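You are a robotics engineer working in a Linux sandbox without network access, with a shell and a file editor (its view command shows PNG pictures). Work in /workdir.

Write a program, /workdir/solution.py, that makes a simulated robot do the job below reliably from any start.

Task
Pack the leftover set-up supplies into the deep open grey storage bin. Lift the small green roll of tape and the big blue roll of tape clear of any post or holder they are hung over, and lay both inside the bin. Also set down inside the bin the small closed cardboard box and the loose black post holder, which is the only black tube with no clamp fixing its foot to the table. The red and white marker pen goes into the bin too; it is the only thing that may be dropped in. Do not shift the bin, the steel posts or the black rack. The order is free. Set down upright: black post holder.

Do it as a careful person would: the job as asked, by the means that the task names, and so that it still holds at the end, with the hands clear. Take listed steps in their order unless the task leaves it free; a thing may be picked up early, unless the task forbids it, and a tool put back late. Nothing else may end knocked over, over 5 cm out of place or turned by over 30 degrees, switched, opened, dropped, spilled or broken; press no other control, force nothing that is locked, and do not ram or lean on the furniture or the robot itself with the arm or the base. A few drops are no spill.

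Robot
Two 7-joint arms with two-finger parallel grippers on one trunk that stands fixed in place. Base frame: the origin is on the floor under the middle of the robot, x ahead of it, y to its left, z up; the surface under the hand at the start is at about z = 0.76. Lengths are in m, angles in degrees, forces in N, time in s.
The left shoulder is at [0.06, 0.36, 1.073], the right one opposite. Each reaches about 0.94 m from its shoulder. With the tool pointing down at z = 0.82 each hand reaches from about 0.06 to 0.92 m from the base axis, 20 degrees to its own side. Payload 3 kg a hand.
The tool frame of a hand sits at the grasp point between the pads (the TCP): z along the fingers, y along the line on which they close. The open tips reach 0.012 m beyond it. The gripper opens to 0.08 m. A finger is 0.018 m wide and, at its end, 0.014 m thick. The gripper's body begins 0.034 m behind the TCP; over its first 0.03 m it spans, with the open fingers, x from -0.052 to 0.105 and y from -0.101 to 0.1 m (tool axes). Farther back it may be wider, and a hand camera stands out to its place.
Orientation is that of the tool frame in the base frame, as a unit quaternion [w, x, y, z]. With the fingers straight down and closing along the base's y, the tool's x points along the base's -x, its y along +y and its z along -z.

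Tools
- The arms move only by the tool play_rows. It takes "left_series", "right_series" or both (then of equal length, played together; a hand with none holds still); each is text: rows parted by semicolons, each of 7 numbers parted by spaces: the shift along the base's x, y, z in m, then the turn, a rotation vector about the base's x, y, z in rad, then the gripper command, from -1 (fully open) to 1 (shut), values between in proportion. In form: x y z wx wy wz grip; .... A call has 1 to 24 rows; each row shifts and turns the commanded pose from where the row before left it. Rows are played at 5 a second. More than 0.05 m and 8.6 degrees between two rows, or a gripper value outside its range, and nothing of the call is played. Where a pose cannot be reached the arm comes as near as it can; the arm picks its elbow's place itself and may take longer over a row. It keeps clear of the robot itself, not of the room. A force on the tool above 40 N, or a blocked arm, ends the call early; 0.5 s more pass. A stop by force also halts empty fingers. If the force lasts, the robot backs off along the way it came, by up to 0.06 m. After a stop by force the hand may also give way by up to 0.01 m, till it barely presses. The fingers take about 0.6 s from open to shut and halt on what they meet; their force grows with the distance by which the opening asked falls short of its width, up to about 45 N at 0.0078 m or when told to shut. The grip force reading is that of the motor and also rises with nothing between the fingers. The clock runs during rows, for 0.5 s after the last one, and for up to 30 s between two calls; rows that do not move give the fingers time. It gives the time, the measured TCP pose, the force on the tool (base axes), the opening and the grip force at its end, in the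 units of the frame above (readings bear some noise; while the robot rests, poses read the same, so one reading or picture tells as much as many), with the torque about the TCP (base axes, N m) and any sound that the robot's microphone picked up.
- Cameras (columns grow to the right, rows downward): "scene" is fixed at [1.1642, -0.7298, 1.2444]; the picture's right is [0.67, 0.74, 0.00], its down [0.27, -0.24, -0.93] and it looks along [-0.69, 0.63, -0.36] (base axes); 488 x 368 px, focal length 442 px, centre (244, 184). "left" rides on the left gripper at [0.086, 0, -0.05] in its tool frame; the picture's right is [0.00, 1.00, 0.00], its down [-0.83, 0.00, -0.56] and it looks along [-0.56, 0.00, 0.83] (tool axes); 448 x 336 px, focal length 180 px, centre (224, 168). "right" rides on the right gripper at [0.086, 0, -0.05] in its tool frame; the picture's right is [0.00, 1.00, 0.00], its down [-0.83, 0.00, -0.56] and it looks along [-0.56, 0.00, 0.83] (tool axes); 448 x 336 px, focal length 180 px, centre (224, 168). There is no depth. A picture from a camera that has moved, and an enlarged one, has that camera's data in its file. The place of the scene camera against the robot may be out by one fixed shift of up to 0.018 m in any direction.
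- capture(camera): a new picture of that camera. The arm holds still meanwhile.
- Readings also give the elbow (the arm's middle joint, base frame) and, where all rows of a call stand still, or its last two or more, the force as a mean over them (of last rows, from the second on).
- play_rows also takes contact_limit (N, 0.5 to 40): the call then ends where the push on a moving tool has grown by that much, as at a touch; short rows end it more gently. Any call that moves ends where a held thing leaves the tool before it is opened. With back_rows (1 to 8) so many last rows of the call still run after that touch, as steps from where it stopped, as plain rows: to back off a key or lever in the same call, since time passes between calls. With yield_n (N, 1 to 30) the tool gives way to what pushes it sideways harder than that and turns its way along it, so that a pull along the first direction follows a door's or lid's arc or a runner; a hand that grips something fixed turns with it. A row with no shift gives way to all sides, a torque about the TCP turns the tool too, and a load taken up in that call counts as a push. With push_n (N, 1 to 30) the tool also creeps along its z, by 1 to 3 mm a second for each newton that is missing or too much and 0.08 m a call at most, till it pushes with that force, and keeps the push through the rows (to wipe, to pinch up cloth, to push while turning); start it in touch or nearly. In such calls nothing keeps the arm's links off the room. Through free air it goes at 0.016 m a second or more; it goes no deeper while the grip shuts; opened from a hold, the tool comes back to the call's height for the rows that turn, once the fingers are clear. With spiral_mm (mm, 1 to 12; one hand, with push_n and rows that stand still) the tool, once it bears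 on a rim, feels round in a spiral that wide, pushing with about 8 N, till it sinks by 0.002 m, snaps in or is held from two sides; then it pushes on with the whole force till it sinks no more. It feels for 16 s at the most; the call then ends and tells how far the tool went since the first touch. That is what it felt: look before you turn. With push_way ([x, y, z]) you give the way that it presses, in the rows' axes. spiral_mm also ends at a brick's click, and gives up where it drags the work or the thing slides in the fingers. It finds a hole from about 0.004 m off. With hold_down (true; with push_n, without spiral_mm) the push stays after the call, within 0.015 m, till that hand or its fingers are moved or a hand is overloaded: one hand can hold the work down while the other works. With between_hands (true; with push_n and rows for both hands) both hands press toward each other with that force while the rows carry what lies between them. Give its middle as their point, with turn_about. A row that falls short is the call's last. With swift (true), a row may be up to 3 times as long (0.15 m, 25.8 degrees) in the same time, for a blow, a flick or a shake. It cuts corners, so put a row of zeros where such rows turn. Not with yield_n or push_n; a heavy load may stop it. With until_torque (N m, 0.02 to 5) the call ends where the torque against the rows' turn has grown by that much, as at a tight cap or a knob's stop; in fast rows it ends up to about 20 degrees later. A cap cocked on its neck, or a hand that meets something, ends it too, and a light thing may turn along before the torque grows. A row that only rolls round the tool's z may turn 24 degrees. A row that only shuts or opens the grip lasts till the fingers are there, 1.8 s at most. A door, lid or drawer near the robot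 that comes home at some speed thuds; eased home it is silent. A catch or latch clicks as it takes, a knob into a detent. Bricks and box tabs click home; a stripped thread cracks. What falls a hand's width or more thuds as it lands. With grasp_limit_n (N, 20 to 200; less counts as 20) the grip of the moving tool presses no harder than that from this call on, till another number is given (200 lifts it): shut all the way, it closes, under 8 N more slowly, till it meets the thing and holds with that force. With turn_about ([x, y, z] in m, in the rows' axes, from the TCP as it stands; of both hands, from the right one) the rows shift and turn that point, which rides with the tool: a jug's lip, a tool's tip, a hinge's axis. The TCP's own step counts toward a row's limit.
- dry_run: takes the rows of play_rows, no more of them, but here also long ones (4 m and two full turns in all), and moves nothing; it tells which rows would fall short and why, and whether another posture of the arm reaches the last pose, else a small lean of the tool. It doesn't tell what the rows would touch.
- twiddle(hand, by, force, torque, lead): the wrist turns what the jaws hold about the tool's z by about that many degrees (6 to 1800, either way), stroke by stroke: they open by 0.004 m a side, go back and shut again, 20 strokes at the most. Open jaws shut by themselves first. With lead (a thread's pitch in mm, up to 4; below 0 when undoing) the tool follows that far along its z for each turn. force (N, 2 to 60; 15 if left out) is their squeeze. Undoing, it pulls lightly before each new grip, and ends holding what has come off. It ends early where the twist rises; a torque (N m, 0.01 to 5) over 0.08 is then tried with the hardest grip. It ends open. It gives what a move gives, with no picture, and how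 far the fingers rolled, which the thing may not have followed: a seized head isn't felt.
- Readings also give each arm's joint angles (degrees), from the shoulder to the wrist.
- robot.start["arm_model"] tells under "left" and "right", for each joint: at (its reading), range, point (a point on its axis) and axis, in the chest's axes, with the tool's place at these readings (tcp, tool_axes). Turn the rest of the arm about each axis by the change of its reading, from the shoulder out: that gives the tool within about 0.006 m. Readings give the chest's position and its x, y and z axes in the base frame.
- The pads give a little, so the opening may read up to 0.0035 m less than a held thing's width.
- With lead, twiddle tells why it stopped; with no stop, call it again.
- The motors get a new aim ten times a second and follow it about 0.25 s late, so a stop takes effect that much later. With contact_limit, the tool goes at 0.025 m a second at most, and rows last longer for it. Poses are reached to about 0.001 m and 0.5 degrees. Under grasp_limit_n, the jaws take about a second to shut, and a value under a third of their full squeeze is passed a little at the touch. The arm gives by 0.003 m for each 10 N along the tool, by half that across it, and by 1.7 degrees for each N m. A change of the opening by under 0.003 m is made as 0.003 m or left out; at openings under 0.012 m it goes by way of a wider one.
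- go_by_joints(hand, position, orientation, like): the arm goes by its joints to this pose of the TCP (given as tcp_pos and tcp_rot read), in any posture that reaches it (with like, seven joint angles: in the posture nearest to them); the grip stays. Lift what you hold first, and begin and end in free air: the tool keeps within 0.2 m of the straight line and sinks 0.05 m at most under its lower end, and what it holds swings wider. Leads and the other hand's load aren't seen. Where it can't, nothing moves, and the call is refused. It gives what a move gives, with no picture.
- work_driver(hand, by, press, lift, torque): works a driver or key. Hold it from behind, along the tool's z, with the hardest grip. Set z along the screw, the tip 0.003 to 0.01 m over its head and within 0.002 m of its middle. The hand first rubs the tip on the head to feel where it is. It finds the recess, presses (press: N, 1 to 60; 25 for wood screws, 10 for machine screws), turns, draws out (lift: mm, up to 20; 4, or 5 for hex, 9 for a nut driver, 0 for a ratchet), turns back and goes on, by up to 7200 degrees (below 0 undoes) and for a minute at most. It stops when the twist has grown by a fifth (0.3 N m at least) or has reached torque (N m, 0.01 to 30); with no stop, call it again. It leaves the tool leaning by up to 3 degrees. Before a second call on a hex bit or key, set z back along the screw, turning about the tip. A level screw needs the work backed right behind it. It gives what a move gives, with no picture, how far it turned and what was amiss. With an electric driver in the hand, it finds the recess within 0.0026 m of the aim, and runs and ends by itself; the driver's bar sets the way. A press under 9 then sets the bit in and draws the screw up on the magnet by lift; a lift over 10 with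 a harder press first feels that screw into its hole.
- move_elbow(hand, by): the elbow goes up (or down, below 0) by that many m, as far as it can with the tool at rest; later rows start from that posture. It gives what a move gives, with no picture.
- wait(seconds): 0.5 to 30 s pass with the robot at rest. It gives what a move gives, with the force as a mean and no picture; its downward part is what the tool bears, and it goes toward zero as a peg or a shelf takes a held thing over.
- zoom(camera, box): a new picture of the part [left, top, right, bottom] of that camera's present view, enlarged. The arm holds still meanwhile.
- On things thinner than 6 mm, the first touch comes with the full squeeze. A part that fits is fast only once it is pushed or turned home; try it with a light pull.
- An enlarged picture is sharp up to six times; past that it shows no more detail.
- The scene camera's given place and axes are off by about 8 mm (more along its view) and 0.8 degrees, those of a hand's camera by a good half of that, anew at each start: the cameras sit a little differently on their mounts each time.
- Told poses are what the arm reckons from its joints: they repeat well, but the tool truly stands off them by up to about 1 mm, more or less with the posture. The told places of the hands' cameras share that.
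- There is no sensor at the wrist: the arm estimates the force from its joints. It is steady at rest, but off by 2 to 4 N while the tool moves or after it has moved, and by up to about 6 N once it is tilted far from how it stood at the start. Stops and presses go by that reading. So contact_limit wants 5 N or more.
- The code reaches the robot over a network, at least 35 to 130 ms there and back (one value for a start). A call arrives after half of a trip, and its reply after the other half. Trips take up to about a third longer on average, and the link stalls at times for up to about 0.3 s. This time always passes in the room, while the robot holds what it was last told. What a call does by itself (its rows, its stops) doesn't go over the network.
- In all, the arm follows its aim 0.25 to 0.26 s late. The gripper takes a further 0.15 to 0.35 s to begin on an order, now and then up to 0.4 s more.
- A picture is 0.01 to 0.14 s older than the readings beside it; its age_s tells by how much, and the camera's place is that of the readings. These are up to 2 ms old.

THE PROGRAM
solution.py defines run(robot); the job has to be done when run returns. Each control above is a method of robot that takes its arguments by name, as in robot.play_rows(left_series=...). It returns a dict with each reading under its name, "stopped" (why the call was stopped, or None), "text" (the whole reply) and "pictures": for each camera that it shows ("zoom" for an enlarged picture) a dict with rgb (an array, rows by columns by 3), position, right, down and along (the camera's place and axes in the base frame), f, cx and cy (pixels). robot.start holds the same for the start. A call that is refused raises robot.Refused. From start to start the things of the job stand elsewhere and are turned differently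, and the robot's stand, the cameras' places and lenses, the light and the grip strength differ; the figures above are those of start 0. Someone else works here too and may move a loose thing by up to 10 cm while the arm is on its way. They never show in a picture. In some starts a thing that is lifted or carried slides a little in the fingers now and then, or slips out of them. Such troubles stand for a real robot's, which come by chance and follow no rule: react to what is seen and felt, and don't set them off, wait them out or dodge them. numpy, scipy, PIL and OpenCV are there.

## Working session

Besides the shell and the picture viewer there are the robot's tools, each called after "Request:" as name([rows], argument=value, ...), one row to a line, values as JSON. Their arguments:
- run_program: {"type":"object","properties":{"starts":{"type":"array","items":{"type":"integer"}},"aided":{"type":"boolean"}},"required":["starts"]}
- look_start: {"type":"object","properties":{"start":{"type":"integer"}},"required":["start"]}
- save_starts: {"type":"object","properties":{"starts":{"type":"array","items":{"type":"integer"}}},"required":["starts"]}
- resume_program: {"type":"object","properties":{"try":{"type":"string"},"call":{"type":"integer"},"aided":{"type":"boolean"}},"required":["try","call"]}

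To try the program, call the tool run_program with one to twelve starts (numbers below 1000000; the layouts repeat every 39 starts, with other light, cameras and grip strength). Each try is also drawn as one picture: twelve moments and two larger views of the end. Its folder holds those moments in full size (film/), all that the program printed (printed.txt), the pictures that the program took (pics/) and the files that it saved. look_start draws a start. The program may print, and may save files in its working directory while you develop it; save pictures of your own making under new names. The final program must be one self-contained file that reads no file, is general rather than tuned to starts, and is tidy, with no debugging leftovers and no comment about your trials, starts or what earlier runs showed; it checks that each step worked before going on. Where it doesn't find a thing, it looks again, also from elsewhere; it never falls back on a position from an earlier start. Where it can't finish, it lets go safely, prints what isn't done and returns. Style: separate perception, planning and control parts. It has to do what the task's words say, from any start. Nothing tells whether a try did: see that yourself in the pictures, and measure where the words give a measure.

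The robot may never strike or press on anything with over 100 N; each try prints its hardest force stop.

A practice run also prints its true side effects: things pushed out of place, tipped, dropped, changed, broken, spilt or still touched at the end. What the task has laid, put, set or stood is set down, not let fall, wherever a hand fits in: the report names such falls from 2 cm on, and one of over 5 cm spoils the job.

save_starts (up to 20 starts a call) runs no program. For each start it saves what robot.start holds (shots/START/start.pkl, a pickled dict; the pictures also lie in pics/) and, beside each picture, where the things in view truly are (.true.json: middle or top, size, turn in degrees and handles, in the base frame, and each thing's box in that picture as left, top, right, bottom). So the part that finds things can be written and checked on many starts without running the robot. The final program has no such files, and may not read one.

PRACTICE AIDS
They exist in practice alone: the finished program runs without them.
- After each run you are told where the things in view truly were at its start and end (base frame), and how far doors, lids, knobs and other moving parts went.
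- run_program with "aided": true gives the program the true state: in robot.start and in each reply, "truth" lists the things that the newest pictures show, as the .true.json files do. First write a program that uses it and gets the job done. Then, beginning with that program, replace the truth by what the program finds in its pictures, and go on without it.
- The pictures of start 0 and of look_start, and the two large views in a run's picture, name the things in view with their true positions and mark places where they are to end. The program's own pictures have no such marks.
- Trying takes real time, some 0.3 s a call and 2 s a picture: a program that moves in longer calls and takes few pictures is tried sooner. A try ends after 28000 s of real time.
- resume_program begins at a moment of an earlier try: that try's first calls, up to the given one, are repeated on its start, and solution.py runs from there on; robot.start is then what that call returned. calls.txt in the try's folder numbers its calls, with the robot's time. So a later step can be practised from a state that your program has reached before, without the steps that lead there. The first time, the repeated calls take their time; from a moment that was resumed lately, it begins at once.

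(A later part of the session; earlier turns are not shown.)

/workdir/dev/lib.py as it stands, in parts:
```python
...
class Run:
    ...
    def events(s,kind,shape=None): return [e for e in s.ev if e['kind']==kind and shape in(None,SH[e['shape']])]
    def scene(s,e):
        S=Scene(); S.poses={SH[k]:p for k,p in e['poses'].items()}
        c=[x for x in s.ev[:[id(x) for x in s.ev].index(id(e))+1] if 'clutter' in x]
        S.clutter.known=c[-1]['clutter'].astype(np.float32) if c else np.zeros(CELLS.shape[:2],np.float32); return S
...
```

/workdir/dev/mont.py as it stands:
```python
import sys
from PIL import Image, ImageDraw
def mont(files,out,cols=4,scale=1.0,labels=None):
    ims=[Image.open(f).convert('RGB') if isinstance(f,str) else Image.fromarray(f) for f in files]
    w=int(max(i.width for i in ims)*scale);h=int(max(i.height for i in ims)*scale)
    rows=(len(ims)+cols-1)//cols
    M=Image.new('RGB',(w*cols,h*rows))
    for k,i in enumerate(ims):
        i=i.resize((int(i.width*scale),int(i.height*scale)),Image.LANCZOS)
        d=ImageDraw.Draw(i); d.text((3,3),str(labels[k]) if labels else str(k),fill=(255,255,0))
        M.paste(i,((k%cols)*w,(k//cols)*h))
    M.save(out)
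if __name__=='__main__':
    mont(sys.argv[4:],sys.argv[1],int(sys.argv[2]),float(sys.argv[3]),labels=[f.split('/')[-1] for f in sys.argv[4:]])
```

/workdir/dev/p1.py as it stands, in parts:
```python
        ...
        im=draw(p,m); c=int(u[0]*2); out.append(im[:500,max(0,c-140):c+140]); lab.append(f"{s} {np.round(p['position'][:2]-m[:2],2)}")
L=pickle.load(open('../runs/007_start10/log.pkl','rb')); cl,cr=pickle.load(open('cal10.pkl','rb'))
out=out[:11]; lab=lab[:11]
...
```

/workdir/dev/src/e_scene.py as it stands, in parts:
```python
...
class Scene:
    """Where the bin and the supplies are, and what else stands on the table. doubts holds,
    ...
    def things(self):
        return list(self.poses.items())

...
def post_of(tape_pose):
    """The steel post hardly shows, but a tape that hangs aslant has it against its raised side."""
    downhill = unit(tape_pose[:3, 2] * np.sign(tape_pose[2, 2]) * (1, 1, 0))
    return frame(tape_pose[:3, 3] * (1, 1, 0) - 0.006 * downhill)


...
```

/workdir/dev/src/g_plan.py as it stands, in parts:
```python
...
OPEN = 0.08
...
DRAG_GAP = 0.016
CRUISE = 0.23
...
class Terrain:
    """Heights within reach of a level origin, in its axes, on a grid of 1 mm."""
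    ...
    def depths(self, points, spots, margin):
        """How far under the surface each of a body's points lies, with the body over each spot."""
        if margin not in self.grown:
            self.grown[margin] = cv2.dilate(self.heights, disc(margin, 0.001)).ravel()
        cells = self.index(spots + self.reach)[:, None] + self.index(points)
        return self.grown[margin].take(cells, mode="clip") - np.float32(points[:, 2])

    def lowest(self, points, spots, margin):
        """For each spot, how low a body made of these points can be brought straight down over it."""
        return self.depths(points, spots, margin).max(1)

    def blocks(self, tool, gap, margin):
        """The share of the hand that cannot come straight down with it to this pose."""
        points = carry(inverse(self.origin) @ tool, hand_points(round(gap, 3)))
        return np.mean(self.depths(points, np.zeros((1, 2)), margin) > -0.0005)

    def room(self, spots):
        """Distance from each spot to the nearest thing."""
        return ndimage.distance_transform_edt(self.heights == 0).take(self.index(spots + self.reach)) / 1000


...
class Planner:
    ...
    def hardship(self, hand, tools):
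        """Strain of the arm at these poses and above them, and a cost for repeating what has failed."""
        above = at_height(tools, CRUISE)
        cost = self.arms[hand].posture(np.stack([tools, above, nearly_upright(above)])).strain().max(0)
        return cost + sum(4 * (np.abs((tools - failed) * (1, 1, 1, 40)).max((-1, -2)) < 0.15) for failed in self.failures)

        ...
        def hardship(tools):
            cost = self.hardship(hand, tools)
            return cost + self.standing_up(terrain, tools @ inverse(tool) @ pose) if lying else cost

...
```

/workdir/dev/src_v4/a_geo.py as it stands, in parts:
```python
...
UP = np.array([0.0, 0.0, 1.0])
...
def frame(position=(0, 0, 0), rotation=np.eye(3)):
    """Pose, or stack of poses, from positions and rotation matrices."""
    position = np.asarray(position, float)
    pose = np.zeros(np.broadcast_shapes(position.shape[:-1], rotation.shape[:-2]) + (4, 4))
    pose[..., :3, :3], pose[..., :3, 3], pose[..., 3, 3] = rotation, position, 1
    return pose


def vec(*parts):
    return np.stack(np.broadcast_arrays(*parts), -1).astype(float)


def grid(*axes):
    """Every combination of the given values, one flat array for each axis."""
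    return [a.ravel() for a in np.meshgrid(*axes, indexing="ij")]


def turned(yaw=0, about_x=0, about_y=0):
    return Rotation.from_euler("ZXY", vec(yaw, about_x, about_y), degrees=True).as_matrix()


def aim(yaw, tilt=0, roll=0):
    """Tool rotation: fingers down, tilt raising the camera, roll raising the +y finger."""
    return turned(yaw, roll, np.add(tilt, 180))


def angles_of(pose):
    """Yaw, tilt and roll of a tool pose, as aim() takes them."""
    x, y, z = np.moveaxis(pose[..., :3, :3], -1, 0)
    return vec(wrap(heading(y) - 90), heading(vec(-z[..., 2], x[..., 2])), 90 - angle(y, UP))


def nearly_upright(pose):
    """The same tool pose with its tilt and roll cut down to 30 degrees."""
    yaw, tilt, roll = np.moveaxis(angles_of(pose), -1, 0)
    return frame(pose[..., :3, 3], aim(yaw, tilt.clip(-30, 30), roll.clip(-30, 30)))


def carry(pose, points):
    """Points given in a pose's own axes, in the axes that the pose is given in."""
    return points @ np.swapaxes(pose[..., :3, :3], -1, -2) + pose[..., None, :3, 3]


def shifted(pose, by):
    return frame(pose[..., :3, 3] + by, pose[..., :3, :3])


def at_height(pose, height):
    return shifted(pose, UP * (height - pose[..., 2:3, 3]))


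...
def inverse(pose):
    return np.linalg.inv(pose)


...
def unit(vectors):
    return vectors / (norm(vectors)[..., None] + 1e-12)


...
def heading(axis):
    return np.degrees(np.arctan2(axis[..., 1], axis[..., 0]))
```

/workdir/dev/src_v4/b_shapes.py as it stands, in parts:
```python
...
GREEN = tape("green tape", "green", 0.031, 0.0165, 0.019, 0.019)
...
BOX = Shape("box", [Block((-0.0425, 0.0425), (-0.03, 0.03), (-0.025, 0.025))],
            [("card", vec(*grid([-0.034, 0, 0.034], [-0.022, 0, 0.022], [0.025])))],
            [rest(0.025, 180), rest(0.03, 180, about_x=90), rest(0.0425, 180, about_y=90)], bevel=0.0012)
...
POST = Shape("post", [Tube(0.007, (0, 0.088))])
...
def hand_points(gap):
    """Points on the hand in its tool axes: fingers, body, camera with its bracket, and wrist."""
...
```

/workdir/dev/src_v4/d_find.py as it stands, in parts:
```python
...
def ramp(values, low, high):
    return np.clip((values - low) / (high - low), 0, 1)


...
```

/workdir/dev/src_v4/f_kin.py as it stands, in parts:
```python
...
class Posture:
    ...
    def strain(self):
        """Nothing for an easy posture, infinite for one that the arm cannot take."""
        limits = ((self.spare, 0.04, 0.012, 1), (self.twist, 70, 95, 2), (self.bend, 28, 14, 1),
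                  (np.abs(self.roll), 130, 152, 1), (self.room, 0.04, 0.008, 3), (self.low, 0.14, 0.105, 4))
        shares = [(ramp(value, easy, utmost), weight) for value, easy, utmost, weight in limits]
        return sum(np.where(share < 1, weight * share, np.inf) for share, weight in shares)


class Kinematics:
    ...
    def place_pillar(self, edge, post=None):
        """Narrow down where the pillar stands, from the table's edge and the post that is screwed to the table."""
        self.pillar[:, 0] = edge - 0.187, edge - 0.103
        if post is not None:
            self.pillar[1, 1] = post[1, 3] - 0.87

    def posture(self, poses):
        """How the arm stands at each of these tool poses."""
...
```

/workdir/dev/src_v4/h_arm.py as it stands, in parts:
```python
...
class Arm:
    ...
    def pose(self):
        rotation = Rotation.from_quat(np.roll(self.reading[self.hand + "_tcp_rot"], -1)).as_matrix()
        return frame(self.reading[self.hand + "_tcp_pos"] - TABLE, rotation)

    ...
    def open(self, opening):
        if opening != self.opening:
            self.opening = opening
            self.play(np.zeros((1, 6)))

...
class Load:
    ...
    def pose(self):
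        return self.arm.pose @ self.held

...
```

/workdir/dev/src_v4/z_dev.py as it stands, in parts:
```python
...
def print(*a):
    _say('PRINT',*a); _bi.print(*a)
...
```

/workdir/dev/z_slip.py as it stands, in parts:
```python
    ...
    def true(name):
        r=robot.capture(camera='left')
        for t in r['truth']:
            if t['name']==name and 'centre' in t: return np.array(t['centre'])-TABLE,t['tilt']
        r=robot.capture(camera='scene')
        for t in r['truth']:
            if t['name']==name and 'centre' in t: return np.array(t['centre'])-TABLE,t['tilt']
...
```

```bash
cd /workdir/dev && ls ../shots | head -50 | tr '\n' ' '; python - <<'E'
import json,glob
rows=[]
for s in range(39):
    fs=glob.glob(f'/workdir/shots/{s}/pics/*scene*.true.json')
    if not fs: continue
    T=json.load(open(fs[0])); T=T if isinstance(T,list) else T.get('things',T)
    d={t['name']:t for t in T if 'centre' in t}
    f=lambda n:'(%.3f %6.3f %4.0f)'%(*d[n]['centre'][:2],d[n]['yaw']) if n in d else '-'
    print(s,'bin',f('parts bin'),'box',f('short screw box'),'green',f('insulating tape'),'pen',f('marker pen'))
E
```

```text
0 1 10 11 12 13 14 15 16 17 18 19 2 20 21 22 23 24 25 26 27 28 29 3 30 31 32 33 34 35 36 37 38 4 5 6 7 8 9 0 bin (0.524 -0.217   83) box (0.673 -0.514 -178) green (0.710  0.235  -90) pen (0.618  0.269   62)
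1 bin (0.482 -0.167 -162) box (0.426 -0.465  137) green (0.660  0.285  -90) pen (0.541  0.356  -95)
2 bin (0.624 -0.080   28) box (0.729 -0.347  152) green (0.810  0.335  -90) pen (0.556  0.289   77)
3 bin (0.505 -0.253   75) box (0.487 -0.404 -174) green (0.710  0.235  -90) pen (0.616  0.402  -88)
4 bin (0.646 -0.163  -10) box (0.707 -0.364   70) green (0.860  0.285  -90) pen (0.841  0.423  149)
5 bin (0.609 -0.143 -175) box (0.570 -0.392 -169) green (0.760  0.335  -90) pen (0.573  0.311  -76)
6 bin (0.565 -0.082  -88) box (0.523 -0.415 -129) green (0.760  0.335  -90) pen (0.661  0.266   47)
7 bin (0.507 -0.043 -112) box (0.538 -0.358  -90) green (0.710  0.385  -90) pen (0.435  0.583   53)
8 bin (0.503 -0.152  -77) box (0.605 -0.459    6) green (0.710  0.335  -90) pen (0.432  0.413 -107)
9 bin (0.521 -0.064   -7) box (0.638 -0.420  -88) green (0.760  0.335  -90) pen (0.542  0.381 -148)
10 bin (0.578 -0.107   17) box (0.634 -0.309  -70) green (0.760  0.385  -90) pen (0.584  0.492    8)
11 bin (0.602 -0.127  109) box (0.589 -0.344   11) green (0.810  0.285  -90) pen (0.570  0.424 -106)
12 bin (0.646 -0.128 -173) box (0.750 -0.445  133) green (0.810  0.335  -90) pen (0.640  0.457   69)
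13 bin (0.612 -0.127 -153) box (0.539 -0.392   16) green (0.810  0.335  -90) pen (0.653  0.463  105)
14 bin (0.668 -0.158   79) box (0.612 -0.395  149) green (0.860  0.235  -90) pen (0.763  0.240  103)
15 bin (0.471 -0.167  175) box (0.478 -0.546  -79) green (0.710  0.235  -90) pen (0.477  0.384   70)
16 bin (0.595 -0.034  103) box (0.524 -0.208  -87) green (0.810  0.435  -90) pen (0.590  0.394  177)
17 bin (0.548 -0.190  152) box (0.648 -0.384  173) green (0.760  0.335  -90) pen (0.650  0.514   81)
18 bin (0.594 -0.137  106) box (0.526 -0.462   98) green (0.810  0.285  -90) pen (0.517  0.339   81)
19 bin (0.553 -0.120   90) box (0.635 -0.463  159) green (0.760  0.235  -90) pen (0.517  0.185  -13)
20 bin (0.503  0.008   89) box (0.568 -0.347 -144) green (0.710  0.435  -90) pen (0.460  0.334  105)
21 bin (0.492 -0.232  -89) box (0.519 -0.433  -17) green (0.710  0.235  -90) pen (0.543  0.260  -24)
22 bin (0.643 -0.185  177) box (0.639 -0.403 -104) green (0.860  0.335  -90) pen (0.742  0.357  175)
23 bin (0.595 -0.133   89) box (0.549 -0.330  -74) green (0.810  0.285  -90) pen (0.526  0.394  -89)
24 bin (0.656 -0.148 -137) box (0.811 -0.432  -43) green (0.860  0.285  -90) pen (0.717  0.388 -162)
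25 bin (0.459 -0.003  125) box (0.616 -0.233  -84) green (0.660  0.435  -90) pen (0.566  0.459  -74)
26 bin (0.600 -0.110 -174) box (0.547 -0.332 -152) green (0.810  0.335  -90) pen (0.557  0.471  -72)
27 bin (0.503 -0.176   -7) box (0.441 -0.495   26) green (0.710  0.235  -90) pen (0.585  0.367 -144)
28 bin (0.586 -0.049 -168) box (0.700 -0.280  111) green (0.810  0.435  -90) pen (0.610  0.414  -84)
29 bin (0.666  0.023  -84) box (0.601 -0.223  -12) green (0.860  0.385  -90) pen (0.760  0.538   10)
30 bin (0.594 -0.163  -15) box (0.622 -0.411  101) green (0.760  0.335  -90) pen (0.592  0.357 -113)
31 bin (0.575 -0.240 -167) box (0.746 -0.559  -21) green (0.810  0.235  -90) pen (0.743  0.394  -13)
32 bin (0.553 -0.117 -106) box (0.679 -0.359  102) green (0.760  0.285  -90) pen (0.541  0.233  103)
33 bin (0.505 -0.025   31) box (0.457 -0.328  -24) green (0.710  0.435  -90) pen (0.482  0.494  169)
34 bin (0.598 -0.177 -166) box (0.578 -0.389  -26) green (0.810  0.285  -90) pen (0.549  0.245  119)
35 bin (0.548 -0.084  109) box (0.505 -0.285  102) green (0.760  0.335  -90) pen (0.669  0.289   79)
36 bin (0.469 -0.043  -91) box (0.560 -0.277  -28) green (0.660  0.335  -90) pen (0.584  0.513   95)
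37 bin (0.606 -0.164    9) box (0.577 -0.418  125) green (0.760  0.335  -90) pen (0.484  0.532  -61)
38 bin (0.457 -0.022 -120) box (0.566 -0.350 -164) green (0.660  0.385  -90) pen (0.542  0.366  -10)
```

```bash
cd /workdir/dev && cat src/a_geo.py | sed -n 1,130p; cat > q9.py <<'E'
from lib import *
R=Run('025_start159'); e=R.events('pick',BOX)[0]
S=R.scene(e); S.clutter.edge=.41
for K in R.K.values(): K.place_pillar(S.clutter.edge,S.poses.get(POST)); print(K.pillar)
P=Planner(S,R.K); pose=S.poses[BOX]; shape=BOX; print(pose.round(3))
terrain = P.terrain(frame(pose[:3, 3] * (1, 1, 0)), shape)
body = shape.probes @ pose[:3, :3].T
way, length = grid(np.arange(0, 360, 15), [0.03, 0.05, 0.07, 0.1])
shifts = turned(way)[..., 0] * length[:, None]
rubs = np.max([terrain.lowest(body, part * shifts[:, :2], 0.002) for part in (0.3, 0.6, 1)], 0) > pose[2, 3] + 0.003
costs = 20 * ramp(terrain.room(shifts[:, :2]), 0.13, 0.03) + length / 0.03
costs[rubs | (pose[0, 3] + shifts[:, 0] < S.clutter.edge + 0.04)] = np.inf
print(costs.reshape(24,4).round(1)[np.isfinite(costs.reshape(24,4)).any(1)],way[costs.argmin()],length[costs.argmin()])
shift=shifts[costs.argmin()]
yaw, tilt = grid(np.arange(0, 360, 15), [0, 10, -10])
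for tool in frame(pose[:3, 3] + UP * (body[:, 2].max() + 0.015), aim(yaw, tilt)):
    ends = np.stack([tool, shifted(tool, shift)])
    b=[terrain.blocks(end, DRAG_GAP, 0.004) for end in ends]
    po=R.K['right'].posture(ends)
    if max(b)<0.02: print(angles_of(tool).round(),np.round(b,3),P.hardship('right',ends).round(1),'room',po.room.round(3),'roll',po.roll.round(),'tw',po.twist.round())
im=cv2.applyColorMap(np.uint8(np.clip(terrain.heights/0.2,0,1)*255),cv2.COLORMAP_TURBO); cv2.imwrite('v/h.png',im[::-1,::-1])
E
python q9.py
```

```text
"""Packs two rolls of tape, a post holder, a box and a marker pen into a storage bin.

Parts: geometry and models, perception, planning, control.
Poses are 4x4 matrices in the base frame, with heights counted from the table top.
Lengths are in metres and angles in degrees.
"""
from contextlib import contextmanager
from dataclasses import dataclass, field
from functools import cache, cached_property, partial

import cv2
import numpy as np
from scipy import ndimage
from scipy.optimize import least_squares
from scipy.spatial.transform import Rotation

TABLE = np.array([0.0, 0.0, 0.76])
UP = np.array([0.0, 0.0, 1.0])
SIDE = {"left": 1, "right": -1}


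# ======================================================================================
# Geometry
# ======================================================================================

def frame(position=(0, 0, 0), rotation=np.eye(3)):
    """Pose, or stack of poses, from positions and rotation matrices."""
    position = np.asarray(position, float)
    pose = np.zeros(np.broadcast_shapes(position.shape[:-1], rotation.shape[:-2]) + (4, 4))
    pose[..., :3, :3], pose[..., :3, 3], pose[..., 3, 3] = rotation, position, 1
    return pose


def vec(*parts):
    return np.stack(np.broadcast_arrays(*parts), -1).astype(float)


def grid(*axes):
    """Every combination of the given values, one flat array for each axis."""
    return [a.ravel() for a in np.meshgrid(*axes, indexing="ij")]


def turned(yaw=0, about_x=0, about_y=0):
    return Rotation.from_euler("ZXY", vec(yaw, about_x, about_y), degrees=True).as_matrix()


def aim(yaw, tilt=0, roll=0):
    """Tool rotation: fingers down, tilt raising the camera, roll raising the +y finger."""
    return turned(yaw, roll, np.add(tilt, 180))


def angles_of(pose):
    """Yaw, tilt and roll of a tool pose, as aim() takes them."""
    x, y, z = np.moveaxis(pose[..., :3, :3], -1, 0)
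    return vec(wrap(heading(y) - 90), heading(vec(-z[..., 2], x[..., 2])), 90 - angle(y, UP))


def nearly_upright(pose):
    """The same tool pose with its tilt and roll cut down to 30 degrees."""
    yaw, tilt, roll = np.moveaxis(angles_of(pose), -1, 0)
    return frame(pose[..., :3, 3], aim(yaw, tilt.clip(-30, 30), roll.clip(-30, 30)))


def carry(pose, points):
    """Points given in a pose's own axes, in the axes that the pose is given in."""
    return points @ np.swapaxes(pose[..., :3, :3], -1, -2) + pose[..., None, :3, 3]


def shifted(pose, by):
    return frame(pose[..., :3, 3] + by, pose[..., :3, :3])


def at_height(pose, height):
    return shifted(pose, UP * (height - pose[..., 2:3, 3]))


def nudged(pose, twist):
    """A pose shifted by the first three numbers and turned about its origin by a rotation vector."""
    return frame(pose[:3, 3] + twist[..., :3], Rotation.from_rotvec(twist[..., 3:]).as_matrix() @ pose[:3, :3])


def twist_to(goal, pose):
    """The six numbers by which a pose has to be nudged to come to a goal."""
    return np.r_[goal[:3, 3] - pose[:3, 3], Rotation.from_matrix(goal[:3, :3] @ pose[:3, :3].T).as_rotvec()]


def apart(first, second):
    """How far two poses of a thing differ: the larger shift of two points on its z axis."""
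    return norm(carry(first - second, vec(0, 0, [-0.04, 0.04]))).max()


def inverse(pose):
    return np.linalg.inv(pose)


def wrap(value, period=360):
    return (value + period / 2) % period - period / 2


def norm(vectors):
    return np.linalg.norm(vectors, axis=-1)


def dot(first, second):
    return np.sum(first * second, -1)


def unit(vectors):
    return vectors / (norm(vectors)[..., None] + 1e-12)


def angle(first, second):
    return np.degrees(np.arccos(np.clip(dot(first, second), -1, 1)))


def slant(axis):
    """Angle between an axis and the vertical."""
    return angle(np.abs(axis), UP)


def heading(axis):
    return np.degrees(np.arctan2(axis[..., 1], axis[..., 0]))


[[ 0.223      -1.        ]
 [ 0.307      -0.64286168]]
[[ 0.223      -1.        ]
 [ 0.307      -0.64286168]]
[[ 0.993 -0.115  0.     0.487]
 [ 0.115  0.993  0.    -0.405]
 [ 0.     0.     1.     0.025]
 [ 0.     0.     0.     1.   ]]
[] 0 0.03
[ 45. -10.   0.] [0.005 0.018] [0.7 0.5] room [0.167 0.185] roll [-49. -47.] tw [51. 51.]
[ 60. -10.   0.] [0.005 0.01 ] [0.5 0.3] room [0.167 0.187] roll [-62. -61.] tw [48. 48.]
[ 75. -10.   0.] [0.003 0.005] [0.2 0. ] room [0.176 0.199] roll [-74. -73.] tw [45. 45.]
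[ 90. -10.   0.] [0.006 0.013] [0. 0.] room [0.193 0.211] roll [-86. -85.] tw [41. 42.]
[105.  -0.   0.] [0.018 0.02 ] [0.5 0.3] room [0.2   0.211] roll [-81. -83.] tw [21. 24.]
[105. -10.   0.] [0.002 0.008] [0. 0.] room [0.192 0.208] roll [-97. -97.] tw [37. 38.]
[-135.   10.    0.] [0.016 0.012] [inf inf] room [0.194 0.212] roll [131. 133.] tw [51. 51.]
[-120.   -0.    0.] [0.01 0.02] [inf inf] room [0.2   0.211] roll [144. 142.] tw [21. 24.]
[-120.   10.    0.] [0.016 0.011] [inf inf] room [0.194 0.211] roll [118. 119.] tw [48. 48.]
[-105.   -0.    0.] [0.008 0.014] [inf  1.] room [0.2   0.211] roll [129. 127.] tw [21. 24.]
[-105.   10.    0.] [0.012 0.01 ] [0.6 0.4] room [0.197 0.211] roll [106. 107.] tw [45. 45.]
[-90.  -0.   0.] [0.003 0.008] [0.5 0.3] room [0.2   0.211] roll [114. 112.] tw [21. 24.]
[-90.  10.   0.] [0.003 0.01 ] [0. 0.] room [0.2   0.211] roll [94. 95.] tw [41. 42.]
[-75.  -0.   0.] [0.019 0.013] [0.5 0.3] room [0.2   0.211] roll [99. 97.] tw [21. 24.]
[-75.  10.   0.] [0.    0.009] [0. 0.] room [0.192 0.208] roll [83. 83.] tw [37. 38.]
```

View /workdir/dev/v/h.png

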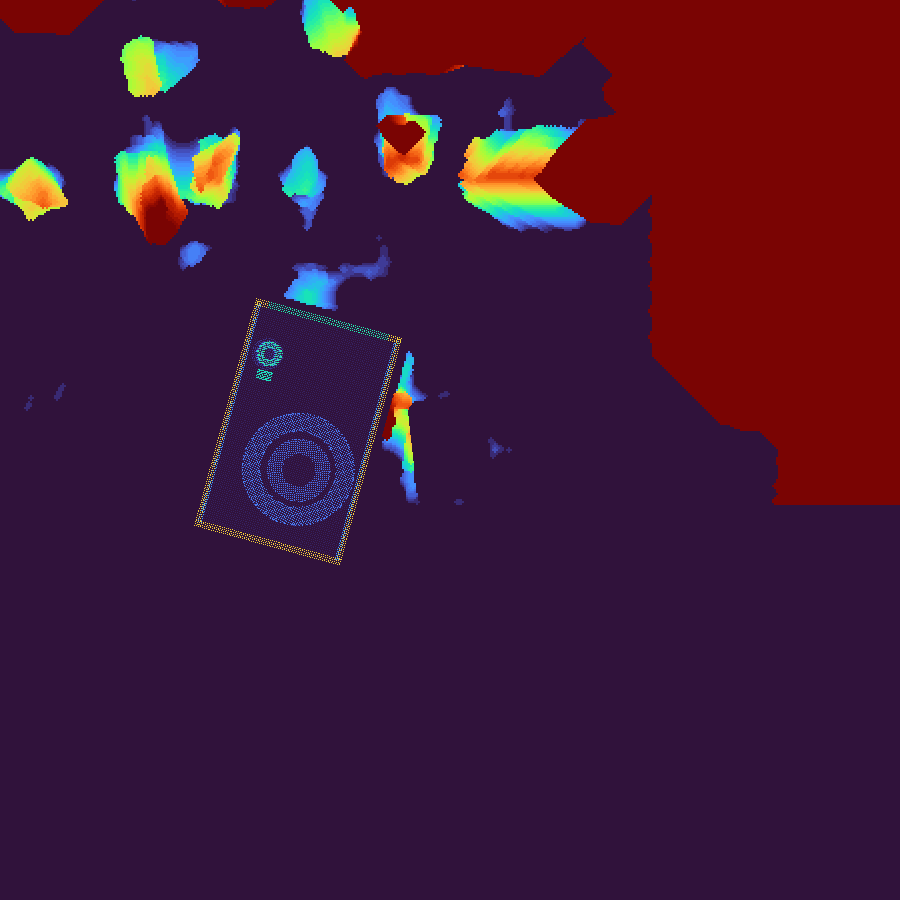

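```bash
cd /workdir/dev && cat ed.py; cat > q10.py <<'E'
from lib import *
R=Run('025_start170'); K=R.K['left']; K.place_pillar(.56)
def wp(p):
    p=nearly_upright(p); s=np.maximum(0.03-K.posture(p).spare,0)
    return shifted(p,unit((K.shoulder-p[...,:3,3])*(1,1,0))*s[...,None])
for y in (.235,.335,.435):
  pose=frame((.86,y,.023),turned(0,-20)); S=Scene(); S.poses={GREEN:pose,POST:post_of(pose)}
  known=Terrain(frame((.86,y,0)),S.things())
  level=GREEN.level(pose)
  yaw,tilt,back=grid(np.arange(0,360,7.5),[8,16,24,32,40,48],[0,0.004])
  tools=frame(pose[:3,3],level.T@turned(heading(level[2])))@frame(vec(0,0,.01)-turned(yaw)[...,0]*back[:,None],aim(yaw,tilt))
  ab=at_height(tools,CRUISE); po=K.posture(np.stack([tools,ab,wp(ab)])); h=po.strain().max(0)
  print('y',y)
  for i in np.flatnonzero(np.isfinite(h)):
      if not known.blocks(tools[i],OPEN,.002): print('  ',yaw[i],tilt[i],back[i],angles_of(tools[i]).round(),'h %.1f'%h[i],'spare',po.spare[:,i].round(3),'roll',po.roll[:,i].round(),'bend',po.bend[:,i].round(),'tw',po.twist[:,i].round())
E
python q10.py
```

```text
def sub(f,a,b,n=1):
    s=open(f).read(); assert s.count(a)>=1,(f,a); open(f,'w').write(s.replace(a,b,n))
def between(f,a,b,new):
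    s=open(f).read(); i=s.index(a); j=s.index(b,i); open(f,'w').write(s[:i]+new+s[j:])
A='src/a_geo.py'; B='src/b_shapes.py'; C='src/c_view.py'; D='src/d_find.py'; E='src/e_scene.py'; F='src/f_kin.py'; G='src/g_plan.py'; H='src/h_arm.py'; I='src/i_job.py'; Z='src/z_dev.py'
y 0.235
   22.5 16 0.0 [111.  35.   8.] h 4.2 spare [0.016 0.022 0.029] roll [138. 147. 149.] bend [57. 68. 68.] tw [42. 37. 33.]
y 0.335
y 0.435
```

```bash
cd /workdir/dev && grep -H "PICK green" ../runs/*/log.txt | sed 's/..\/runs\///' | awk '{print}' | grep -E "\[0\.8[0-9]" | cut -c1-170
```

```text
015_start3/log.txt:[535 964s 193c] PICK green tape left 32.7 cramped [0.812, 0.373, 0.032] [-122.0, 4.0, 12.0]
015_start3/log.txt:[551 992s 195c] PICK green tape left 32.4 cramped [0.812, 0.373, 0.033] [-118.0, 2.0, 8.0]
015_start3/log.txt:[566 1020s 197c] PICK green tape left 32.3 cramped [0.812, 0.373, 0.033] [-120.0, 3.0, 8.0]
015_start3/log.txt:[582 1048s 199c] PICK green tape left 32.5 cramped [0.812, 0.373, 0.032] [-122.0, 3.0, 8.0]
015_start3/log.txt:[598 1076s 201c] PICK green tape left 32.4 cramped [0.812, 0.372, 0.033] [-124.0, 3.0, 8.0]
015_start3/log.txt:[614 1104s 203c] PICK green tape left 32.5 cramped [0.812, 0.373, 0.033] [-121.0, 2.0, 8.0]
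017_start102/log.txt:[ 54 104s  40c] PICK green tape left 20.5 cramped [0.86, 0.287, 0.032] [117.0, 41.0, 10.0]
017_start109/log.txt:[ 55 106s  40c] PICK green tape left 18.8 cramped [0.81, 0.238, 0.033] [89.0, 38.0, 0.0]
017_start82/log.txt:[ 51  98s  40c] PICK green tape left 24.5 cramped [0.86, 0.287, 0.031] [121.0, 37.0, 13.0]
025_start158/log.txt:[ 53 102s  49c] PICK green tape left 20.3 cramped [0.811, 0.339, 0.034] [89.0, 38.0, 0.0]
025_start167/log.txt:[ 55 108s  49c] PICK green tape left 11.1  [0.81, 0.287, 0.033] [91.0, 37.0, 0.0]
025_start168/log.txt:[ 55 102s  49c] PICK green tape left 19.2 cramped [0.81, 0.339, 0.033] [89.0, 36.0, 0.0]
025_start169/log.txt:[ 55 102s  50c] PICK green tape left 20.3 cramped [0.811, 0.337, 0.033] [90.0, 37.0, 0.0]
025_start172/log.txt:[ 54 112s  51c] PICK green tape left 20.8 cramped [0.811, 0.438, 0.033] [90.0, 37.0, 0.0]
```

```bash
cd /workdir/dev && cat > q10.py <<'E'
from lib import *
R=Run('025_start170'); K=R.K['left']; K.place_pillar(.56)
def wp(p):
    p=nearly_upright(p); s=np.maximum(0.03-K.posture(p).spare,0)
    return shifted(p,unit((K.shoulder-p[...,:3,3])*(1,1,0))*s[...,None])
for y in (.235,.435):
  pose=frame((.86,y,.023),turned(0,-20)); S=Scene(); S.poses={GREEN:pose,POST:post_of(pose)}
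  known=Terrain(frame((.86,y,0)),S.things())
  level=GREEN.level(pose)
  yaw,tilt,back=grid(np.arange(0,360,15),[16,24,32,40,48],[0])
  tools=frame(pose[:3,3],level.T@turned(heading(level[2])))@frame(vec(0,0,.01)-turned(yaw)[...,0]*back[:,None],aim(yaw,tilt))
  ab=at_height(tools,CRUISE); po=K.posture(np.stack([tools,ab,wp(ab)])); h=po.strain().max(0)
  print('y',y)
  for i in np.flatnonzero(po.spare.min(0)>0.005):
      hp=hand_points(OPEN); pts=carry(inverse(known.origin)@tools[i],hp); d=known.depths(pts,np.zeros((1,2)),0.002)[0]; b=d>-0.0005
      print('  ',yaw[i],tilt[i],angles_of(tools[i]).round(),'h %.1f'%h[i],'sp',po.spare[:,i].min().round(3),'roll',po.roll[:,i].round(),'bend',po.bend[:,i].min().round(),'tw',po.twist[:,i].max().round(),'fing',(b&(hp[:,2]>-.03)).sum(),'%.3f'%pts[:,2].min(),'body',(b&(hp[:,2]<-.03)).sum())
E
python q10.py
```

```text
y 0.235
   15 16 [104.  35.   5.] h inf sp 0.01 roll [132. 141. 142.] bend 62.0 tw 41.0 fing 0 0.013 body 0
   15 24 [104.  43.   5.] h inf sp 0.012 roll [126. 135. 142.] bend 62.0 tw 51.0 fing 0 0.013 body 0
   15 32 [104.  51.   5.] h inf sp 0.013 roll [120. 129. 142.] bend 64.0 tw 60.0 fing 0 0.013 body 0
   15 40 [104.  59.   5.] h inf sp 0.013 roll [115. 124. 142.] bend 66.0 tw 68.0 fing 0 0.010 body 0
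   15 48 [104.  67.   5.] h inf sp 0.011 roll [111. 119. 142.] bend 70.0 tw 76.0 fing 0 0.001 body 0
   30 16 [118.  33.  10.] h inf sp 0.021 roll [145. 154. 156.] bend 54.0 tw 43.0 fing 0 0.008 body 1
   30 24 [118.  41.  10.] h inf sp 0.028 roll [135. 147. 156.] bend 52.0 tw 54.0 fing 0 0.008 body 0
   30 32 [118.  49.  10.] h inf sp 0.029 roll [126. 139. 156.] bend 52.0 tw 65.0 fing 0 0.009 body 0
   30 40 [118.  57.  10.] h inf sp 0.029 roll [118. 131. 156.] bend 54.0 tw 76.0 fing 0 0.009 body 0
   30 48 [118.  65.  10.] h inf sp 0.029 roll [111. 123. 156.] bend 57.0 tw 86.0 fing 0 0.002 body 0
   45 16 [133.  30.  14.] h inf sp 0.031 roll [158. 169. 169.] bend 47.0 tw 43.0 fing 0 0.005 body 9
   45 24 [133.  38.  14.] h inf sp 0.037 roll [147. 160. 169.] bend 43.0 tw 56.0 fing 0 0.005 body 0
   45 32 [133.  46.  14.] h inf sp 0.037 roll [135. 150. 169.] bend 41.0 tw 70.0 fing 0 0.005 body 0
   45 40 [133.  54.  14.] h inf sp 0.037 roll [124. 140. 169.] bend 42.0 tw 84.0 fing 0 0.005 body 0
   45 48 [133.  62.  14.] h inf sp 0.037 roll [113. 129. 169.] bend 44.0 tw 96.0 fing 0 0.004 body 0
   60 16 [148.  26.  17.] h inf sp 0.038 roll [ 174. -175. -175.] bend 42.0 tw 41.0 fing 0 0.002 body 17
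   60 24 [148.  34.  17.] h inf sp 0.049 roll [ 162.  176. -179.] bend 34.0 tw 55.0 fing 0 0.002 body 4
   60 32 [148.  42.  17.] h inf sp 0.055 roll [ 147.  166. -179.] bend 31.0 tw 72.0 fing 0 0.002 body 0
   60 40 [148.  50.  17.] h inf sp 0.056 roll [ 131.  152. -179.] bend 30.0 tw 89.0 fing 0 0.002 body 0
   60 48 [148.  58.  17.] h inf sp 0.056 roll [ 116.  137. -179.] bend 30.0 tw 106.0 fing 0 0.003 body 0
   75 16 [164.  21.  19.] h inf sp 0.043 roll [-168. -158. -158.] bend 37.0 tw 37.0 fing 0 0.001 body 22
   75 24 [164.  29.  19.] h inf sp 0.055 roll [-179. -164. -164.] bend 28.0 tw 50.0 fing 0 0.001 body 18
   75 32 [164.  37.  19.] h inf sp 0.059 roll [ 163. -174. -165.] bend 21.0 tw 67.0 fing 1 0.000 body 4
   75 40 [164.  45.  19.] h inf sp 0.051 roll [ 135.  170. -165.] bend 18.0 tw 82.0 fing 0 0.001 body 0
   75 48 [164.  53.  19.] h inf sp 0.052 roll [ 117.  140. -165.] bend 16.0 tw 110.0 fing 0 0.001 body 0
   90 16 [180.  16.  20.] h 2.8 sp 0.045 roll [-148. -139. -139.] bend 35.0 tw 31.0 fing 0 0.001 body 12
   90 24 [180.  24.  20.] h inf sp 0.06 roll [-156. -142. -142.] bend 23.0 tw 39.0 fing 1 0.000 body 22
   90 32 [180.  32.  20.] h inf sp 0.059 roll [-177. -147. -145.] bend 14.0 tw 47.0 fing 1 -0.000 body 16
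   90 40 [180.  40.  20.] h inf sp 0.011 roll [ 115. -161. -145.] bend 12.0 tw 38.0 fing 1 -0.000 body 6
   90 48 [180.  48.  20.] h inf sp 0.013 roll [  82.  118. -145.] bend 12.0 tw 32.0 fing 1 0.000 body 0
   105 16 [-164.   11.   19.] h 1.0 sp 0.044 roll [-127. -120. -120.] bend 35.0 tw 23.0 fing 0 0.002 body 8
   105 24 [-164.   19.   19.] h 3.4 sp 0.061 roll [-128. -119. -119.] bend 22.0 tw 24.0 fing 0 0.001 body 11
   105 32 [-164.   27.   19.] h inf sp 0.073 roll [-128. -115. -115.] bend 10.0 tw 23.0 fing 0 0.001 body 24
   120 16 [-148.    6.   17.] h 0.0 sp 0.04 roll [-107. -102. -102.] bend 37.0 tw 16.0 fing 0 0.004 body 8
   120 24 [-148.   14.   17.] h 0.9 sp 0.056 roll [-100.  -97.  -97.] bend 26.0 tw 9.0 fing 0 0.003 body 10
   120 32 [-148.   22.   17.] h 3.6 sp 0.069 roll [-87. -89. -89.] bend 16.0 tw 6.0 fing 0 0.003 body 11
   120 40 [-148.   30.   17.] h inf sp 0.068 roll [-54. -75. -75.] bend 11.0 tw 32.0 fing 0 0.002 body 20
   120 48 [-148.   38.   17.] h 1.0 sp 0.037 roll [ -1. -55. -75.] bend 16.0 tw 40.0 fing 0 0.002 body 20
   135 16 [-133.    2.   14.] h 0.3 sp 0.033 roll [-87. -84. -84.] bend 42.0 tw 10.0 fing 0 0.007 body 8
   135 24 [-133.   10.   14.] h 0.0 sp 0.046 roll [-78. -78. -78.] bend 33.0 tw 0.0 fing 0 0.006 body 10
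   135 32 [-133.   18.   14.] h 0.6 sp 0.055 roll [-65. -70. -70.] bend 27.0 tw 15.0 fing 0 0.006 body 12
   135 40 [-133.   26.   14.] h 1.3 sp 0.058 roll [-47. -59. -59.] bend 24.0 tw 35.0 fing 0 0.005 body 8
   135 48 [-133.   34.   14.] h 1.1 sp 0.057 roll [-30. -46. -52.] bend 26.0 tw 53.0 fing 0 0.005 body 24
   150 16 [-118.   -1.   10.] h 0.7 sp 0.02 roll [-70. -68. -68.] bend 49.0 tw 6.0 fing 0 0.011 body 7
   150 24 [-118.    7.   10.] h 0.4 sp 0.03 roll [-61. -62. -62.] bend 43.0 tw 4.0 fing 0 0.010 body 10
   150 32 [-118.   15.   10.] h 0.1 sp 0.036 roll [-51. -56. -56.] bend 40.0 tw 17.0 fing 0 0.009 body 9
   150 40 [-118.   23.   10.] h 0.1 sp 0.038 roll [-39. -48. -48.] bend 40.0 tw 30.0 fing 0 0.009 body 8
   150 48 [-118.   31.   10.] h 0.1 sp 0.038 roll [-29. -40. -40.] bend 42.0 tw 42.0 fing 0 0.008 body 20
   165 16 [-104.   -3.    5.] h inf sp 0.005 roll [-54. -52. -53.] bend 58.0 tw 5.0 fing 0 0.015 body 7
   165 24 [-104.    5.    5.] h inf sp 0.008 roll [-47. -48. -48.] bend 56.0 tw 5.0 fing 0 0.015 body 8
   165 32 [-104.   13.    5.] h inf sp 0.01 roll [-40. -44. -43.] bend 56.0 tw 15.0 fing 0 0.014 body 8
   165 40 [-104.   21.    5.] h inf sp 0.011 roll [-33. -40. -37.] bend 58.0 tw 24.0 fing 0 0.013 body 10
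   165 48 [-104.   29.    5.] h inf sp 0.008 roll [-28. -35. -33.] bend 62.0 tw 33.0 fing 0 0.013 body 13
y 0.435
   30 24 [118.  41.  10.] h inf sp 0.007 roll [132. 141. 144.] bend 67.0 tw 47.0 fing 0 0.008 body 0
   30 32 [118.  49.  10.] h inf sp 0.009 roll [126. 135. 144.] bend 67.0 tw 56.0 fing 0 0.009 body 0
   30 40 [118.  57.  10.] h inf sp 0.011 roll [121. 130. 144.] bend 69.0 tw 65.0 fing 0 0.009 body 0
   30 48 [118.  65.  10.] h inf sp 0.011 roll [116. 124. 144.] bend 71.0 tw 73.0 fing 0 0.002 body 0
   45 16 [133.  30.  14.] h inf sp 0.014 roll [150. 159. 157.] bend 60.0 tw 39.0 fing 0 0.005 body 9
   45 24 [133.  38.  14.] h inf sp 0.023 roll [142. 152. 157.] bend 56.0 tw 50.0 fing 0 0.005 body 0
   45 32 [133.  46.  14.] h inf sp 0.029 roll [133. 145. 157.] bend 55.0 tw 61.0 fing 0 0.005 body 0
   45 40 [133.  54.  14.] h inf sp 0.029 roll [125. 137. 157.] bend 55.0 tw 71.0 fing 0 0.005 body 0
   45 48 [133.  62.  14.] h inf sp 0.029 roll [117. 129. 157.] bend 57.0 tw 82.0 fing 0 0.004 body 0
   60 16 [148.  26.  17.] h inf sp 0.024 roll [164. 173. 173.] bend 53.0 tw 38.0 fing 0 0.002 body 17
   60 24 [148.  34.  17.] h inf sp 0.037 roll [154. 166. 170.] bend 47.0 tw 50.0 fing 0 0.002 body 4
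   60 32 [148.  42.  17.] h inf sp 0.038 roll [143. 157. 170.] bend 43.0 tw 64.0 fing 0 0.002 body 0
   60 40 [148.  50.  17.] h inf sp 0.038 roll [132. 147. 170.] bend 42.0 tw 77.0 fing 0 0.002 body 0
   60 48 [148.  58.  17.] h inf sp 0.038 roll [121. 136. 170.] bend 44.0 tw 90.0 fing 0 0.003 body 0
   75 16 [164.  21.  19.] h inf sp 0.032 roll [ 180. -171. -171.] bend 47.0 tw 36.0 fing 0 0.001 body 22
   75 24 [164.  29.  19.] h inf sp 0.047 roll [ 170. -178. -178.] bend 39.0 tw 48.0 fing 0 0.001 body 18
   75 32 [164.  37.  19.] h inf sp 0.056 roll [ 157.  173. -178.] bend 33.0 tw 63.0 fing 1 0.000 body 4
   75 40 [164.  45.  19.] h inf sp 0.06 roll [ 141.  161. -178.] bend 30.0 tw 80.0 fing 0 0.001 body 0
   75 48 [164.  53.  19.] h inf sp 0.06 roll [ 126.  147. -178.] bend 30.0 tw 98.0 fing 0 0.001 body 0
   90 16 [180.  16.  20.] h inf sp 0.036 roll [-162. -154. -154.] bend 44.0 tw 32.0 fing 0 0.001 body 12
   90 24 [180.  24.  20.] h inf sp 0.053 roll [-171. -159. -159.] bend 32.0 tw 42.0 fing 1 0.000 body 22
   90 32 [180.  32.  20.] h inf sp 0.063 roll [ 175. -166. -164.] bend 24.0 tw 57.0 fing 1 -0.000 body 16
   90 40 [180.  40.  20.] h inf sp 0.06 roll [ 152. -178. -164.] bend 19.0 tw 74.0 fing 1 -0.000 body 6
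   90 48 [180.  48.  20.] h inf sp 0.051 roll [ 124.  160. -164.] bend 16.0 tw 91.0 fing 1 0.000 body 0
   105 16 [-164.   11.   19.] h 1.2 sp 0.038 roll [-143. -136. -136.] bend 42.0 tw 26.0 fing 0 0.002 body 8
   105 24 [-164.   19.   19.] h 3.4 sp 0.057 roll [-148. -138. -138.] bend 29.0 tw 32.0 fing 0 0.001 body 11
   105 32 [-164.   27.   19.] h inf sp 0.068 roll [-157. -141. -141.] bend 17.0 tw 42.0 fing 0 0.001 body 24
   105 40 [-164.   35.   19.] h 2.6 sp 0.032 roll [ 148. -145. -142.] bend 17.0 tw 32.0 fing 1 0.000 body 19
   105 48 [-164.   43.   19.] h inf sp 0.007 roll [  94.  167. -142.] bend 13.0 tw 28.0 fing 1 0.000 body 8
   120 16 [-148.    6.   17.] h 0.1 sp 0.037 roll [-123. -118. -118.] bend 42.0 tw 20.0 fing 0 0.004 body 8
   120 24 [-148.   14.   17.] h 1.1 sp 0.056 roll [-123. -116. -116.] bend 29.0 tw 19.0 fing 0 0.003 body 10
   120 32 [-148.   22.   17.] h 3.8 sp 0.072 roll [-120. -113. -113.] bend 16.0 tw 17.0 fing 0 0.003 body 11
   120 40 [-148.   30.   17.] h inf sp 0.081 roll [-123. -106. -106.] bend 5.0 tw 5.0 fing 0 0.002 body 20
   135 16 [-133.    2.   14.] h 0.3 sp 0.031 roll [-104. -100. -100.] bend 45.0 tw 14.0 fing 0 0.007 body 8
   135 24 [-133.   10.   14.] h 0.0 sp 0.049 roll [-99. -96. -96.] bend 33.0 tw 8.0 fing 0 0.006 body 10
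   135 32 [-133.   18.   14.] h 1.4 sp 0.064 roll [-88. -90. -90.] bend 23.0 tw 4.0 fing 0 0.006 body 12
   135 40 [-133.   26.   14.] h 3.3 sp 0.072 roll [-69. -80. -80.] bend 16.0 tw 25.0 fing 0 0.005 body 8
   135 48 [-133.   34.   14.] h 2.7 sp 0.066 roll [-38. -64. -72.] bend 15.0 tw 49.0 fing 0 0.005 body 24
   150 16 [-118.   -1.   10.] h 0.7 sp 0.02 roll [-86. -83. -83.] bend 51.0 tw 9.0 fing 0 0.011 body 7
   150 24 [-118.    7.   10.] h 0.1 sp 0.036 roll [-79. -79. -79.] bend 41.0 tw 0.0 fing 0 0.010 body 10
   150 32 [-118.   15.   10.] h 0.0 sp 0.048 roll [-68. -72. -72.] bend 34.0 tw 12.0 fing 0 0.009 body 9
   150 40 [-118.   23.   10.] h 0.0 sp 0.055 roll [-54. -63. -63.] bend 30.0 tw 28.0 fing 0 0.009 body 8
   150 48 [-118.   31.   10.] h 0.2 sp 0.057 roll [-39. -52. -53.] bend 30.0 tw 45.0 fing 0 0.008 body 20
   165 16 [-104.   -3.    5.] h inf sp 0.006 roll [-69. -67. -68.] bend 59.0 tw 6.0 fing 0 0.015 body 7
   165 24 [-104.    5.    5.] h 0.8 sp 0.017 roll [-62. -63. -63.] bend 52.0 tw 3.0 fing 0 0.015 body 8
   165 32 [-104.   13.    5.] h 0.5 sp 0.025 roll [-54. -58. -58.] bend 48.0 tw 14.0 fing 0 0.014 body 8
   165 40 [-104.   21.    5.] h 0.3 sp 0.031 roll [-45. -51. -51.] bend 46.0 tw 26.0 fing 0 0.013 body 10
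   165 48 [-104.   29.    5.] h 0.3 sp 0.033 roll [-35. -45. -45.] bend 47.0 tw 37.0 fing 0 0.013 body 13
```

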